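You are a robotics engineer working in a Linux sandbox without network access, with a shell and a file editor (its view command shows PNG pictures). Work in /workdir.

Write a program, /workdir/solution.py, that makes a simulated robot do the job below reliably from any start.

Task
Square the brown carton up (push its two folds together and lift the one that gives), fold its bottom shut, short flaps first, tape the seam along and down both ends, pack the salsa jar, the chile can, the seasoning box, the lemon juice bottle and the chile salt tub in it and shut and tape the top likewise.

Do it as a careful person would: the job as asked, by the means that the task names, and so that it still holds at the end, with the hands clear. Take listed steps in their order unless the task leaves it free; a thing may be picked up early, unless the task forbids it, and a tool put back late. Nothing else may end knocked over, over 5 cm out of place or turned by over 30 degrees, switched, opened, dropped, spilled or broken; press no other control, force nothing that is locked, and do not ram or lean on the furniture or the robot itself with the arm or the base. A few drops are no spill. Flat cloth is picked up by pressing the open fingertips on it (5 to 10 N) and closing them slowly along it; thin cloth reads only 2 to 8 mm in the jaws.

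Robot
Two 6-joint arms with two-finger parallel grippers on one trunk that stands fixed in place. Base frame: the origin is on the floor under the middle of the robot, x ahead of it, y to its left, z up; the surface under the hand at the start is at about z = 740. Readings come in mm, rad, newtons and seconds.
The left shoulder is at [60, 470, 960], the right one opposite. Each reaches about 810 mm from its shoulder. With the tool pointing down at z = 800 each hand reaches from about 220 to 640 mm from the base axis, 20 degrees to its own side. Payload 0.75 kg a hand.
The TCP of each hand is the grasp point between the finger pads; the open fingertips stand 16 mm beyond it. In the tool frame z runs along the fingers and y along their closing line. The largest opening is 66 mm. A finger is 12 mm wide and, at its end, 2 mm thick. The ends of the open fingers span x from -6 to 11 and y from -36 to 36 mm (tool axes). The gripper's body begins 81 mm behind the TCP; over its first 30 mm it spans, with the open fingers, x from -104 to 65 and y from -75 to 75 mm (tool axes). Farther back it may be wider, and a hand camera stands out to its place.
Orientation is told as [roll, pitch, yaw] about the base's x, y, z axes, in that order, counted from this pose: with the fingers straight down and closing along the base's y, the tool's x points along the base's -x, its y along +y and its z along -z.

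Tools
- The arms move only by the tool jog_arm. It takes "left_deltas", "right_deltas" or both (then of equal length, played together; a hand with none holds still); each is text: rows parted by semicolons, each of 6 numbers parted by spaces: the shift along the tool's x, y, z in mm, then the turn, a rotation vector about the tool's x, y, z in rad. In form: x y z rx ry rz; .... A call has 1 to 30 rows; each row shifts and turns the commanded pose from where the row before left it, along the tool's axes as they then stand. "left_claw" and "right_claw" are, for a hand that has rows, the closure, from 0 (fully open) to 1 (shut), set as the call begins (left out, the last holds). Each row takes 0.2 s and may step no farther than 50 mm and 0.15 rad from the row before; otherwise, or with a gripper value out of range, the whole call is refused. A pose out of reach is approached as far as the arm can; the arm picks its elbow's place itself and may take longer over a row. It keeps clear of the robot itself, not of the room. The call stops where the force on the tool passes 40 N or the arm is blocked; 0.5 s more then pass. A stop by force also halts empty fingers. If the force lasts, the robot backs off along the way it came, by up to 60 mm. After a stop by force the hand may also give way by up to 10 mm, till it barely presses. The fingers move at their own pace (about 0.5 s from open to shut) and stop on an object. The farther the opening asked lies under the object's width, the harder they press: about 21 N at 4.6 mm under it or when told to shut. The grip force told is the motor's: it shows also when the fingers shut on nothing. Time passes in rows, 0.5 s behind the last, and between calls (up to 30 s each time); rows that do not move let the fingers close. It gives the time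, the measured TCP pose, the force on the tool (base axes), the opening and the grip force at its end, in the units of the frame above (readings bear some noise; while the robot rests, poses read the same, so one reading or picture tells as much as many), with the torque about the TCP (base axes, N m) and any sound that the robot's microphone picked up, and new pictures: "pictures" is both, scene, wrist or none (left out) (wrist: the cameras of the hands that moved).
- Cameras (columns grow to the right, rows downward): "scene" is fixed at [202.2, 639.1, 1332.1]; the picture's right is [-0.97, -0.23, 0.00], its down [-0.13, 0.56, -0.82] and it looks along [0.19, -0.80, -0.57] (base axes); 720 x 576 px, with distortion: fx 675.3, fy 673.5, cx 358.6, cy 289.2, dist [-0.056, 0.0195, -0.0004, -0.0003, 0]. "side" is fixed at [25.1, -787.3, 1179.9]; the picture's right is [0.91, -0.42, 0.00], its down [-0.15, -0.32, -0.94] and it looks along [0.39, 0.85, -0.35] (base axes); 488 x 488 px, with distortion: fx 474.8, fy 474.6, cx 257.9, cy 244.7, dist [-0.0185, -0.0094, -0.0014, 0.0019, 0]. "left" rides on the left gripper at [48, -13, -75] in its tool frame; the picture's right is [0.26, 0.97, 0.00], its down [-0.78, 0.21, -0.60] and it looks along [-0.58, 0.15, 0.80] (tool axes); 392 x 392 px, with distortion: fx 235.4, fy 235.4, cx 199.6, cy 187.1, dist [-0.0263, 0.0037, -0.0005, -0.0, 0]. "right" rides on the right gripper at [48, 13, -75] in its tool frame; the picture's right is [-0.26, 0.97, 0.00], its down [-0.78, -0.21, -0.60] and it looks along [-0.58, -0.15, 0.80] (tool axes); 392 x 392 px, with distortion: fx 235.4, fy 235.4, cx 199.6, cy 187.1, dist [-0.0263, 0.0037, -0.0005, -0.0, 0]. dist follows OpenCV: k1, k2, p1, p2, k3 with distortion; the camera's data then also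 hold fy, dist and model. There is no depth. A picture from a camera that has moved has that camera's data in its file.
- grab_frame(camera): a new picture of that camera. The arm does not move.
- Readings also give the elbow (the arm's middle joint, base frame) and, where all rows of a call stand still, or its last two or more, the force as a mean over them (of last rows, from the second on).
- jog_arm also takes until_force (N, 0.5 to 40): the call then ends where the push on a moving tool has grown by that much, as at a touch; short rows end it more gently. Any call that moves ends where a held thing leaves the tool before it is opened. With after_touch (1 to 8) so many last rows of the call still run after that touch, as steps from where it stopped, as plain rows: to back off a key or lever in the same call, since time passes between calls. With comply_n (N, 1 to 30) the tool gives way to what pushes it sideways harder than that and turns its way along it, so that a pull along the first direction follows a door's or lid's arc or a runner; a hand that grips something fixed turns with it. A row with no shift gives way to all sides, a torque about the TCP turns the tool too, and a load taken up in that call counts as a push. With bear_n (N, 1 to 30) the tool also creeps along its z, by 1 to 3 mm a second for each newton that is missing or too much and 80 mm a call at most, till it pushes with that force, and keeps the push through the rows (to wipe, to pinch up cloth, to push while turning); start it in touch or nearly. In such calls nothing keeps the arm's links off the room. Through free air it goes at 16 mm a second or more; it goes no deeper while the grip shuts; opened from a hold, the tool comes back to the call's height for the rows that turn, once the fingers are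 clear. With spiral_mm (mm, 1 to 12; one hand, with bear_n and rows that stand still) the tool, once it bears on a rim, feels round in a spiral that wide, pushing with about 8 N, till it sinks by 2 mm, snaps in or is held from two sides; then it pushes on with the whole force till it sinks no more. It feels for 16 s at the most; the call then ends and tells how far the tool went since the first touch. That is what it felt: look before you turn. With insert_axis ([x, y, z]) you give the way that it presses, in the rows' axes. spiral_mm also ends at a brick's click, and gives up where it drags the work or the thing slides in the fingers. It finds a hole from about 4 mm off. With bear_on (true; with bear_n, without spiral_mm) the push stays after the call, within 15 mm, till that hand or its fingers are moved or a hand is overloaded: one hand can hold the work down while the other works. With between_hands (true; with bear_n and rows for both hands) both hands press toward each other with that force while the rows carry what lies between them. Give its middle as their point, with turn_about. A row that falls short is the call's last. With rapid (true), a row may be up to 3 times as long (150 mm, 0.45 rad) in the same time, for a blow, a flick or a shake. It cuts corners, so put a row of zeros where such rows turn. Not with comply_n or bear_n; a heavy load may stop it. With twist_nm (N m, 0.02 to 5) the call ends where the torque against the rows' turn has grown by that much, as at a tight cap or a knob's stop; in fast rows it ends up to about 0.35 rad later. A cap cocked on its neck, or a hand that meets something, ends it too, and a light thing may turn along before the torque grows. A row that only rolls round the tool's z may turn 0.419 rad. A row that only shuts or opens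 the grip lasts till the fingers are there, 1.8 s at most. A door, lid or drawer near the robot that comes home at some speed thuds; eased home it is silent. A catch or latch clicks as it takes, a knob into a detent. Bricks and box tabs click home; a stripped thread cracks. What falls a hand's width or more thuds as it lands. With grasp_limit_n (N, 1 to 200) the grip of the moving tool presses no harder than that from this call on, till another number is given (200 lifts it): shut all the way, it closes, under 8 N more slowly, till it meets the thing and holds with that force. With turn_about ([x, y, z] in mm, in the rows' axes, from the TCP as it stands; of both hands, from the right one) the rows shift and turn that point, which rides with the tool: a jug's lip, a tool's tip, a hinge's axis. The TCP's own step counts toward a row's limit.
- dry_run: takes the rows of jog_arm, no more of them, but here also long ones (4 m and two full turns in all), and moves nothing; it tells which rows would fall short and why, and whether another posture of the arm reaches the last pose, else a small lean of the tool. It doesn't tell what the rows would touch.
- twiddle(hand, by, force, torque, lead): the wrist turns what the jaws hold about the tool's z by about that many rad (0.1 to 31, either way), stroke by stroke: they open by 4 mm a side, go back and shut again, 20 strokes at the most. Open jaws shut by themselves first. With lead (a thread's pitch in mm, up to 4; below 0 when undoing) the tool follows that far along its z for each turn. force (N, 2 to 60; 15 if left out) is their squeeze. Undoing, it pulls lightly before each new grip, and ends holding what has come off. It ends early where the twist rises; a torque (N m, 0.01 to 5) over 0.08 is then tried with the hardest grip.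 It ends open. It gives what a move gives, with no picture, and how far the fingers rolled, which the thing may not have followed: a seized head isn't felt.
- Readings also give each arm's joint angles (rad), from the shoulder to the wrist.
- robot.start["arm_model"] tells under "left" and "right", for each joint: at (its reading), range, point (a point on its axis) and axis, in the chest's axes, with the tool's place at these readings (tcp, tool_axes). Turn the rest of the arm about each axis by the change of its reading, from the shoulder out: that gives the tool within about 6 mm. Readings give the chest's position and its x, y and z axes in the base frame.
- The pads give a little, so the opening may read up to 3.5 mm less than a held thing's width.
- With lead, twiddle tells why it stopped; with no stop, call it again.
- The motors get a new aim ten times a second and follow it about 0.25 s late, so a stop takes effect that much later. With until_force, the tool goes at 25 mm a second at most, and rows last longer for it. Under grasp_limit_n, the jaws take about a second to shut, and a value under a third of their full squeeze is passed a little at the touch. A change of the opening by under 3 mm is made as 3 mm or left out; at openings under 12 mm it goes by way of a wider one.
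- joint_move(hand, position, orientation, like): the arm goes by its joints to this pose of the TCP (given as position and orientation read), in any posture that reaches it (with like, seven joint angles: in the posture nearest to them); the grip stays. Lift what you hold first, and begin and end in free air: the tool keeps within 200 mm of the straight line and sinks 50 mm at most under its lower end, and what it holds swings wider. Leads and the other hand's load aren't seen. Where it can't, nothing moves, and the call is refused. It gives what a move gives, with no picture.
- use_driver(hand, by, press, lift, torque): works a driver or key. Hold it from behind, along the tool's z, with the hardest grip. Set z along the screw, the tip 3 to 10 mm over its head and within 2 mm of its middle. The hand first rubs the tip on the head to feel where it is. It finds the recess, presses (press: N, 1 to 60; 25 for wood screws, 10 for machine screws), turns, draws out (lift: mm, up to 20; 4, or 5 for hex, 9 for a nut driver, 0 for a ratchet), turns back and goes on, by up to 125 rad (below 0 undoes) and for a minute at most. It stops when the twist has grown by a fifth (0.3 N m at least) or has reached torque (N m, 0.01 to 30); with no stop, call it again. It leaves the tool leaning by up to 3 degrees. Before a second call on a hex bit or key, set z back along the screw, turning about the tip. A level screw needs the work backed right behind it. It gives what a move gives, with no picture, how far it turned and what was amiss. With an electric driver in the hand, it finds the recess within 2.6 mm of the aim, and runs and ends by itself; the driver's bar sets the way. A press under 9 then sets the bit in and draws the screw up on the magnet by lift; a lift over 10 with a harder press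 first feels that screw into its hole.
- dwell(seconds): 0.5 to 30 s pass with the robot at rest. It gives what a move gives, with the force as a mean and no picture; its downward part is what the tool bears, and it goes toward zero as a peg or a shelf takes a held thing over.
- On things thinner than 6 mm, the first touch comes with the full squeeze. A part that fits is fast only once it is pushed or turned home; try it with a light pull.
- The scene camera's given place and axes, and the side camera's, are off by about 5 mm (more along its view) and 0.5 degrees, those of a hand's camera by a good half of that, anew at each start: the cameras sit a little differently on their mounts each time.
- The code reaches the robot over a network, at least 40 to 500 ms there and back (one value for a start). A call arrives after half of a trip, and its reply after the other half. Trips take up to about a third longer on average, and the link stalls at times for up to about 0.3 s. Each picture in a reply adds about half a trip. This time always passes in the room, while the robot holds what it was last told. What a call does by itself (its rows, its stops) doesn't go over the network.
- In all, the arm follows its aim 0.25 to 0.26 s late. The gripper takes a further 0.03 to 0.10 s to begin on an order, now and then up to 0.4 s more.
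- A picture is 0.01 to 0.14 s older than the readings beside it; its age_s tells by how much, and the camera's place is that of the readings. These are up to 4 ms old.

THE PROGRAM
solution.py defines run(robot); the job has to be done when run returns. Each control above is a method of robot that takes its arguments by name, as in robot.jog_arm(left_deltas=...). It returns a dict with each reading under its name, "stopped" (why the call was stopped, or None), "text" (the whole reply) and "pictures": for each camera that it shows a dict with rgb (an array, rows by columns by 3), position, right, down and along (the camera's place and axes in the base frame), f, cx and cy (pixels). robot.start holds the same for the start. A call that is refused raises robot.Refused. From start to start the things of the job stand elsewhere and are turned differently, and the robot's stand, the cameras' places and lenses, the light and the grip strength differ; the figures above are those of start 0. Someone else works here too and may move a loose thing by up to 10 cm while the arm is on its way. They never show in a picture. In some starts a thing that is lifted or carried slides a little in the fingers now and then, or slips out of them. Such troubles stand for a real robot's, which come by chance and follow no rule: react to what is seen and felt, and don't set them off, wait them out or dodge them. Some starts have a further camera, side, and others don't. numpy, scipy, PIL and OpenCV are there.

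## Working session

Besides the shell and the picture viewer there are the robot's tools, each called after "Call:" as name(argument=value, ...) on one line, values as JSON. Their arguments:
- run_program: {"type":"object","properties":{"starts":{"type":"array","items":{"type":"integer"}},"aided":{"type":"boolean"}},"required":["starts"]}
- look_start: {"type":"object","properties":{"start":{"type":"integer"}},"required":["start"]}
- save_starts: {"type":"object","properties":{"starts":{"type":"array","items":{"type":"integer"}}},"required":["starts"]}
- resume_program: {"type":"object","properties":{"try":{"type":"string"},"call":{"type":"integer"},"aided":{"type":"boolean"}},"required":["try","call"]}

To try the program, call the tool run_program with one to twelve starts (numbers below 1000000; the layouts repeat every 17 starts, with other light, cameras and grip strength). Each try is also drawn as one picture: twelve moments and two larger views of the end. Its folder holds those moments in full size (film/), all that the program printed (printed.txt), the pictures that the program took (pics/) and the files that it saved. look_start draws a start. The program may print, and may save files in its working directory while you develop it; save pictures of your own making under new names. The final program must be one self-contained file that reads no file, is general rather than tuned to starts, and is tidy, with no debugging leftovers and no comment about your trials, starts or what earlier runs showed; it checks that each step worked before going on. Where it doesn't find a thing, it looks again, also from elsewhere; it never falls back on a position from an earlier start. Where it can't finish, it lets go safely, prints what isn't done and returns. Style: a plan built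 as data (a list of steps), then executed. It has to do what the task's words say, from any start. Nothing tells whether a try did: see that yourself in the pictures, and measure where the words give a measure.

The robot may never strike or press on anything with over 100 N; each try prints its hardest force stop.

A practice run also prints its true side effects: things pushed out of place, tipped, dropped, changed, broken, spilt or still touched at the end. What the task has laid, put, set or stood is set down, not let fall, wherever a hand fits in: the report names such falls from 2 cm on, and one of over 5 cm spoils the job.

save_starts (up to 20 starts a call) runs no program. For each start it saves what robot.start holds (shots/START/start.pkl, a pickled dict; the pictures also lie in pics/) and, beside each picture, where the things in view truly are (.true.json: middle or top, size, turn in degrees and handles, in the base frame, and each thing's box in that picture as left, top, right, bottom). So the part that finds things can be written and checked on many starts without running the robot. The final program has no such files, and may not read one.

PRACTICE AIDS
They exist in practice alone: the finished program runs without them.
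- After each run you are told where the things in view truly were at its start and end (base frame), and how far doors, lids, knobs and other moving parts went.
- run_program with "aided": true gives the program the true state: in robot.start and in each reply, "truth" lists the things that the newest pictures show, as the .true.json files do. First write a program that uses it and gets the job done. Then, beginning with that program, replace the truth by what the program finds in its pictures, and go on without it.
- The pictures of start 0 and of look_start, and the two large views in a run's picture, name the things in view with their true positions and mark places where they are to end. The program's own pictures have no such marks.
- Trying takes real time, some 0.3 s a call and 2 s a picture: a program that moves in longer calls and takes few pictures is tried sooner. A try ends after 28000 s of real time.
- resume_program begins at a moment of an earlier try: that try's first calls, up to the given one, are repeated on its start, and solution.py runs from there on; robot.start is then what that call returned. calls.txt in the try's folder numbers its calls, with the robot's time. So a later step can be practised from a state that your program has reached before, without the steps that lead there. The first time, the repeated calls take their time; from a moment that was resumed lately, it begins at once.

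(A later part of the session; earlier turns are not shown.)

View /tmp/m.png

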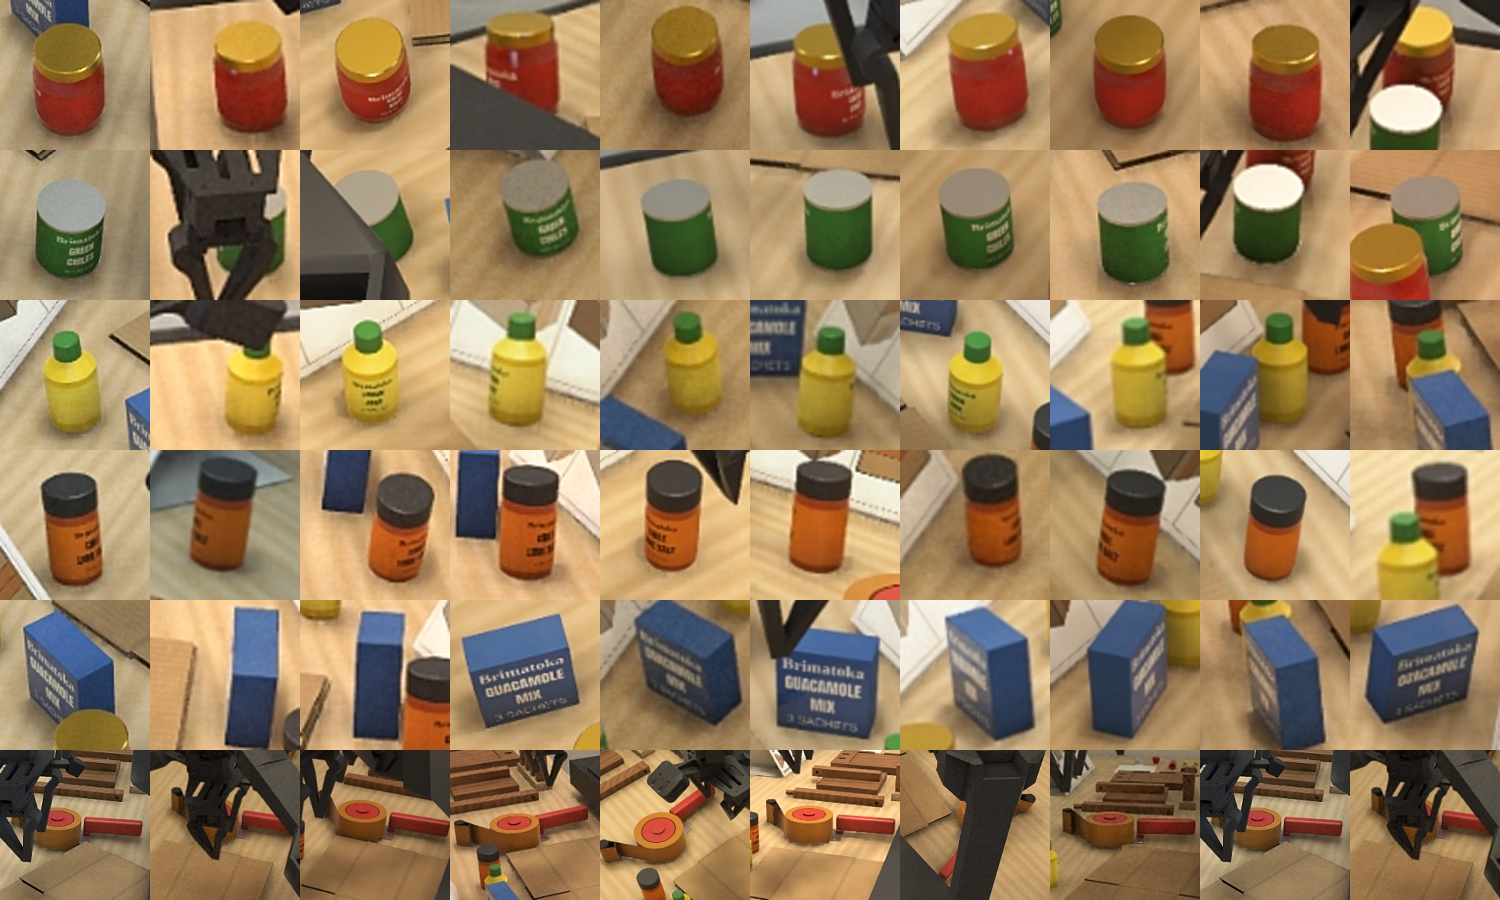

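```bash
cd /workdir; ls; ls src dev; wc -l src/*.py dev/*.py
```

```text
dev
pics
runs
shots
solution.py
src
start0
dev:
__pycache__
base.py
cam.py
crop.py
exp_gunpick.py
exp_longs.py
exp_shorts.py
fake.py
geo.py
lab.py
layouts.py
mont.py
prep.py
rep.py

src:
a_math.py
b_kin.py
c_view.py
d_carton.py
   81 src/a_math.py
   49 src/b_kin.py
   61 src/c_view.py
  122 src/d_carton.py
  197 dev/base.py
   38 dev/cam.py
    9 dev/crop.py
   19 dev/exp_gunpick.py
   29 dev/exp_longs.py
   20 dev/exp_shorts.py
   38 dev/fake.py
  116 dev/geo.py
   20 dev/lab.py
   27 dev/layouts.py
   12 dev/mont.py
   97 dev/prep.py
    9 dev/rep.py
  944 total
```

```bash
cd /workdir; cat src/a_math.py src/b_kin.py src/c_view.py src/d_carton.py dev/lab.py
```

```text
import itertools

import cv2
import numpy as np
from scipy.spatial.transform import Rotation

UP = np.array([0.0, 0.0, 1.0])
AHEAD = np.array([1.0, 0.0, 0.0])
HANDS = ('left', 'right')
SIDE = {'left': -1, 'right': 1}
OTHER = {'left': 'right', 'right': 'left'}
TOOL_AT_REST = np.diag([-1.0, 1.0, -1.0])


class Trouble(Exception):
    """A step did not work."""


def rad(degrees):
    return np.radians(degrees)


def unit(v):
    v = np.asarray(v, float)
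    return v / np.linalg.norm(v)


def norm(v):
    return float(np.linalg.norm(v))


def cross(a, b):
    return np.array([a[1] * b[2] - a[2] * b[1], a[2] * b[0] - a[0] * b[2], a[0] * b[1] - a[1] * b[0]])


def turn(vector):
    """Rotation matrix of a rotation vector."""
    return cv2.Rodrigues(np.asarray(vector, float))[0]


def turn_of(matrix):
    """Rotation vector of a rotation matrix."""
    return Rotation.from_matrix(matrix).as_rotvec()


def about(axis, angle):
    """Rotation matrix about the x, y or z axis (0, 1, 2)."""
    c, s = np.cos(angle), np.sin(angle)
    i, j = (axis + 1) % 3, (axis + 2) % 3
    m = np.eye(3)
    m[i, i], m[i, j], m[j, i], m[j, j] = c, -s, s, c
    return m


def heading(degrees):
    return np.array([np.cos(rad(degrees)), np.sin(rad(degrees)), 0.0])


def mix(a, b, degrees):
    """The direction that lies so many degrees from a toward b."""
    return np.cos(rad(degrees)) * np.asarray(a) + np.sin(rad(degrees)) * np.asarray(b)


def wrap(degrees, period=360):
    return (degrees + period / 2) % period - period / 2


def axes(z, x=None, y=None):
    """Axes with this z, and with x or y as near to the given one as can be."""
    z = unit(z)
    if x is None:
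        x = cross(y, z)
    x = unit(x - z * np.dot(x, z))
    return np.column_stack([x, cross(z, x), z])


def line(a, b, step=30.0, swing=0.1, count=None):
    """Poses from a (left out) to b, evenly spaced."""
    w = turn_of(a[1].T @ b[1])
    count = count or max(1, int(np.ceil(max(norm(b[0] - a[0]) / step, norm(w) / swing))))
    return [(a[0] + (b[0] - a[0]) * k / count, a[1] @ turn(w * k / count)) for k in range(1, count + 1)]
class Linkage:
    """Geometry of one arm: waist, shoulder, elbow, forearm roll, wrist pitch and wrist roll."""
    UPPER = np.array([59.55, 0.0, 300.0])
    FORE = 300.0
    HAND = 199.8
    FLANGE = np.array([[0.0, 0.0, 1.0], [0.0, 1.0, 0.0], [-1.0, 0.0, 0.0]])
    JOINTS = [0, 1, 3, 4, 5, 6]

    def __init__(self, hand, start):
        model = start['arm_model'][hand]
        self.side = SIDE[hand]
        self.shoulder = np.array(model['point'][1]) + np.round(start['chest position'])
        self.limits = np.array(model['range'])[self.JOINTS]

    def links(self, q):
        """Elbow, wrist, TCP and tool axes."""
        upper = about(2, self.side * q[0]) @ about(1, q[1])
        elbow = self.shoulder + upper @ self.UPPER
        fore = upper @ about(1, q[2] - np.pi / 2)
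        wrist = elbow + fore[:, 0] * self.FORE
        tool = fore @ about(0, self.side * q[3]) @ about(1, q[4]) @ about(0, self.side * q[5]) @ self.FLANGE
        return elbow, wrist, wrist + tool[:, 2] * self.HAND, tool

    def pose(self, q):
        return self.links(q)[2:]

    def postures(self, pose):
        """The joint angles that give a pose, whatever the limits: none, or one for each way of the wrist."""
        w = pose[0] - self.HAND * pose[1][:, 2] - self.shoulder
        span, upper = norm(w), norm(self.UPPER)
        if not 120 < span < upper + self.FORE - 0.5:
            return []
        slope = np.arctan2(np.hypot(w[0], w[1]), w[2])
        first = slope - np.arccos((upper ** 2 + span ** 2 - self.FORE ** 2) / (2 * upper * span))
        second = slope + np.arccos((self.FORE ** 2 + span ** 2 - upper ** 2) / (2 * self.FORE * span))
        waist, lift = np.arctan2(w[1], w[0]), first - np.arctan2(self.UPPER[0], self.UPPER[2])
        m = (about(2, waist) @ about(1, second - np.pi / 2)).T @ pose[1] @ self.FLANGE.T
        return [np.array([self.side * waist, lift, second - lift, self.side * np.arctan2(s * m[1, 0], -s * m[2, 0]),
                          s * np.arccos(np.clip(m[0, 0], -1, 1)), self.side * np.arctan2(s * m[0, 1], s * m[0, 2])])
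                for s in (1, -1)]

    def nearest(self, pose, q):
        """The joint angles for a pose that lie nearest to q, or None."""
        found = [q + wrap(other - q, 2 * np.pi) for other in self.postures(pose)]
        return min(found, key=lambda other: np.abs(other - q).sum()) if found else None

    def room(self, q):
        """How far (rad) a posture is from the limits, the stretched elbow and the straight wrist."""
        return min((q - self.limits[:, 0]).min(), (self.limits[:, 1] - q).min(), abs(q[4]), q[2] - 0.2)
class Picture:
    """One picture with its camera's lens and its place as told."""

    def __init__(self, camera, data, joints=None, gap=66.0):
        self.camera, self.joints, self.gap = camera, joints, gap
        self.rgb = np.ascontiguousarray(data['rgb'])
        u, _, vt = np.linalg.svd(np.column_stack([data['right'], data['down'], data['along']]))
        self.told = (np.array(data['position'], float), u @ vt)
        self.focal = np.array([data['f'], data.get('fy', data['f'])], float)
        self.middle = np.array([data['cx'], data['cy']], float)
        self.lens = np.array(data.get('dist', np.zeros(5)), float)
        self.size = np.array(self.rgb.shape[1::-1])
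        logs = np.log(cv2.GaussianBlur(self.rgb.astype(np.float32), (0, 0), 0.8) + 10)
        r, g, b = logs[..., 0], logs[..., 1], logs[..., 2]
        self.tones = np.dstack([(r + g + b) / 3, r - g, g - b])
        self.blind = np.zeros(self.rgb.shape[:2], np.uint8)

    def project(self, points, pose):
        """Pixels of points, and their depths."""
        local = (points - pose[0]) @ pose[1]
        depth = local[..., 2]
        x, y = local[..., 0] / np.maximum(depth, 1), local[..., 1] / np.maximum(depth, 1)
        k1, k2, p1, p2, k3 = self.lens
        rr = np.minimum(x * x + y * y, 2.5)
        gain = 1 + rr * (k1 + rr * (k2 + rr * k3))
        bent = np.stack([x * gain + 2 * p1 * x * y + p2 * (rr + 2 * x * x),
                         y * gain + p1 * (rr + 2 * y * y) + 2 * p2 * x * y], -1)
        return bent * self.focal + self.middle, depth

    def rays(self, pixels, pose):
        matrix = np.array([[self.focal[0], 0, self.middle[0]], [0, self.focal[1], self.middle[1]], [0, 0, 1]])
        flat = cv2.undistortPoints(np.asarray(pixels, float).reshape(-1, 1, 2), matrix, self.lens).reshape(-1, 2)
        rays = np.c_[flat, np.ones(len(flat))] @ pose[1].T
        return rays / np.linalg.norm(rays, axis=1, keepdims=True)

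    def sample(self, image, pixels):
        """Values of an image at pixels (rows by columns by 2)."""
        pixels = np.clip(pixels, -5, 2000).astype(np.float32)
        return cv2.remap(image, pixels[..., 0], pixels[..., 1], cv2.INTER_LINEAR, borderMode=cv2.BORDER_REPLICATE)

    def shows(self, pixels, depth, border=3):
        """Which pixels lie in the picture and not behind the fingers."""
        inside = (depth > 60) & ((pixels >= border) & (pixels < self.size - border)).all(-1)
        at = np.clip(pixels, 0, self.size - 1).astype(int)
        return inside & (self.blind[at[..., 1], at[..., 0]] == 0)

    def hide(self, points, pose, margin):
        """Mark what a convex body with these corners covers."""
        pixels, depth = self.project(points, pose)
        pixels = pixels[depth > 8]
        if len(pixels) > 2:
            hull = cv2.convexHull(np.clip(pixels, -3000, 3000).astype(np.int32))
            cv2.fillConvexPoly(self.blind, hull, 1)
            cv2.polylines(self.blind, [hull], True, 1, 2 * margin)


def finger_points(gap, side):
    """Points that span one finger, in the tool's axes."""
    return np.array([(x * min(6 + 0.38 * back, 28), side * (gap / 2 + y), 16 - back)
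                     for back in (0, 20, 40, 60, 72, 85) for x in (-1, 1)
                     for y in (0.1 * min(back, 60), 2 + 0.42 * min(back, 60))])
CARD = 3.7
LONG, SHORT = 210.0, 140.0
WALLS = ('front', 'right', 'back', 'left')
FLAPS = [f'{wall} {end}' for end in ('bottom', 'top') for wall in WALLS]


class Carton:
    """The carton as twelve plates.

    Its own axes: x along the front wall to the right, y toward the top flaps, z from the front wall to the back.
    Its origin is the middle of the tube. Angles are in degrees: 'walls' is 90 when squared, a flap 90 when shut.
    """

    def __init__(self, middle, frame, angles):
        self.middle, self.frame, self.angles = np.array(middle, float), frame, dict(angles)

    def changed(self, middle=None, frame=None, **angles):
        return Carton(self.middle if middle is None else middle, self.frame if frame is None else frame,
                      {**self.angles, **{name.replace('_', ' '): value for name, value in angles.items()}})

    def plates(self):
        """Middles, axes (along the hinge, away from it, outward) and half sizes of walls and flaps."""
        x, y, z = self.frame.T
        slant = mix(x, z, self.angles['walls'])
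        middles, frames, halves = [], [], []
        for along, length, offset in ((x, LONG, -slant * SHORT / 2), (slant, SHORT, x * LONG / 2),
                                      (-x, LONG, slant * SHORT / 2), (-slant, SHORT, -x * LONG / 2)):
            out = -cross(along, y)
            middles.append(self.middle + offset + out * CARD / 2)
            frames.append(np.column_stack([along, y, out]))
            halves.append((length / 2, 53.0 if length == LONG else 49.0, CARD / 2))
        for k, name in enumerate(FLAPS):
            along, _, out = frames[k % 4].T
            way = y if k >= 4 else -y
            angle = self.angles.get(name, 0.0)
            away = mix(way, -out, angle)
            middles.append(middles[k % 4] + way * halves[k % 4][1] + away * 35.5)
            frames.append(np.column_stack([along, away, mix(out, way, angle)]))
            halves.append((halves[k % 4][0] - 3.0, 35.0, CARD / 2))
        return np.array(middles), np.array(frames), np.array(halves)


def hidden(points, eye, plates, shrink=0.4):
    """Which points lie behind a plate, seen from the eye."""
    middles, frames, halves = plates
    start = np.einsum('pij,pni->pnj', frames, points[None] - middles[:, None])
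    ray = np.einsum('pij,pi->pj', frames, eye - middles)[:, None] - start
    ray[np.abs(ray) < 1e-9] = 1e-9
    half = (halves - shrink)[:, None]
    a, b = (-half - start) / ray, (half - start) / ray
    enter, leave = np.minimum(a, b).max(-1), np.maximum(a, b).min(-1)
    return ((enter < leave) & (leave > 0) & (enter < 1)).any(0)


class Outline:
    """Points on the edges of the carton that one picture shows."""

    def __init__(self, picture, pose, plates, spacing=9.0):
        middles, frames, halves = plates
        index, local, along, inward, hinge = [], [], [], [], []
        for k, half in enumerate(halves):
            eye = (pose[0] - middles[k]) @ frames[k]
            face = np.sign(eye[2])
            for axis, sign in itertools.product((0, 1), (-1, 1)):
                joined = k < 4 or (axis == 1 and sign < 0)
                if k < 4 and axis == 1:
                    continue
                count = max(3, int(2 * half[1 - axis] / spacing))
                points = np.zeros((count, 3))
                points[:, axis] = sign * half[axis]
                points[:, 1 - axis] = np.linspace(-1, 1, count) * (half[1 - axis] - 4)
                rim_shows = sign * eye[axis] > half[axis]
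                points[:, 2] = half[2] * (-face if rim_shows and not joined else face)
                index += [k] * count
                local.append(points)
                along += [np.eye(3)[1 - axis]] * count
                inward += [-sign * np.eye(3)[axis]] * count
                hinge += [joined] * count
        self.index, self.local, self.hinge = np.array(index), np.vstack(local), np.array(hinge)
        points = self.points(plates)
        pixels, depth = picture.project(points, pose)
        tangent, inner = (picture.project(points + np.einsum('nij,nj->ni', frames[self.index], np.array(way)), pose)[0]
                          - pixels for way in (along, inward))
        length = np.linalg.norm(tangent, axis=1)
        keep = picture.shows(pixels, depth) & (length > 0.25 * picture.focal[0] / np.maximum(depth, 1))
        keep[keep] = ~hidden(points[keep], pose[0], plates)
        self.index, self.local, self.hinge = self.index[keep], self.local[keep], self.hinge[keep]
        self.pixels, self.tangent = pixels[keep], tangent[keep] / length[keep, None]
        self.normal = self.tangent[:, ::-1] * [1, -1]
        self.normal *= np.where((self.normal * inner[keep]).sum(1) > 0, -1, 1)[:, None]
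        self.picture = picture

    def points(self, plates):
        return plates[0][self.index] + np.einsum('nij,nj->ni', plates[1][self.index], self.local)

    def response(self, reach):
        """How much the picture looks like an edge of card at each whole pixel across each point (0 to 1)."""
        picture = self.picture
        steps = np.arange(-reach - 3, reach + 4)
        grid = self.pixels[:, None] + steps[None, :, None] * self.normal[:, None]
        tones = sum(picture.sample(picture.tones, grid + shift * self.tangent[:, None]) for shift in (-3, -1, 1, 3)) / 4
        jump = (tones[:, 4:-2] - tones[:, 2:-4]) * [1.0, 2.5, 1.0]
        edge = np.linalg.norm(jump, axis=-1)
        light = tones[..., 0]
        crease = np.maximum(np.minimum(light[:, :-6], light[:, 6:]) - light[:, 3:-3], 0)
        strength = np.where(self.hinge[:, None], np.maximum(edge, 2.5 * crease), edge)
        card = (tones[:, :-6, 1] + tones[:, :-6, 2] > 0.15) | (tones[:, :-6, 0] > 5.3)
        seen = picture.shows(grid[:, 3:-3], np.full(strength.shape, 100.0))
        return strength ** 2 / (strength ** 2 + 0.07 ** 2) * card * seen, strength

    def match(self, sigma):
        """Where the edges are found (pixels along the normals) and how sure that is."""
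        reach = int(np.ceil(2.5 * sigma)) + 1
        score, strength = self.response(reach)
        offsets = np.arange(-reach, reach + 1)
        peak = np.zeros(score.shape, bool)
        peak[:, 1:-1] = (strength[:, 1:-1] >= strength[:, :-2]) & (strength[:, 1:-1] > strength[:, 2:])
        score = score * peak
        best = np.clip((score * np.exp(-0.5 * (offsets / (1.5 * sigma)) ** 2)).argmax(1), 1, 2 * reach - 1)
        rows = np.arange(len(best))
        a, b, c = (strength[rows, best + k] for k in (-1, 0, 1))
        return offsets[best] + np.clip(0.5 * (a - c) / np.minimum(a - 2 * b + c, -1e-6), -0.5, 0.5), score[rows, best]
"""loads src/*.py into one namespace, with a CPU watchdog"""
import resource,glob,pickle,sys,os,time,json
resource.setrlimit(resource.RLIMIT_CPU,(1500,1500))
for _f in sorted(glob.glob('/workdir/src/*.py')): exec(compile(open(_f).read(),_f,'exec'))
from PIL import Image
np.set_printoptions(precision=1,suppress=True,linewidth=200)
def flat_carton(C,yaw):
    u=heading(yaw); F=np.column_stack([u,cross(UP,u),UP]); a=2.0
    return Carton(np.r_[C[:2],740+CARD]+mix(u,UP,a)*70,F,{'walls':a})
def draw(pic,pose,carton,z=2,col=(0,255,255),im=None):
    if im is None:
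        im=pic.rgb.copy(); im[pic.blind>0]//=2; im=cv2.resize(im,None,fx=z,fy=z,interpolation=cv2.INTER_CUBIC)
    o=Outline(pic,pose,carton.plates())
    for p in o.pixels: cv2.circle(im,tuple(((p+.5)*z-.5).round().astype(int)),1,col,-1)
    return im
def sheet(ims,cols,f='/tmp/m.png',w=None):
    if w: ims=[cv2.resize(i,(w,int(i.shape[0]*w/i.shape[1])),interpolation=cv2.INTER_AREA) for i in ims]
    H=max(i.shape[0] for i in ims); W=max(i.shape[1] for i in ims); M=np.zeros((H*-(-len(ims)//cols),W*cols,3),np.uint8)
    for k,i in enumerate(ims): M[k//cols*H:k//cols*H+i.shape[0],k%cols*W:k%cols*W+i.shape[1]]=i
    Image.fromarray(M).save(f)
```

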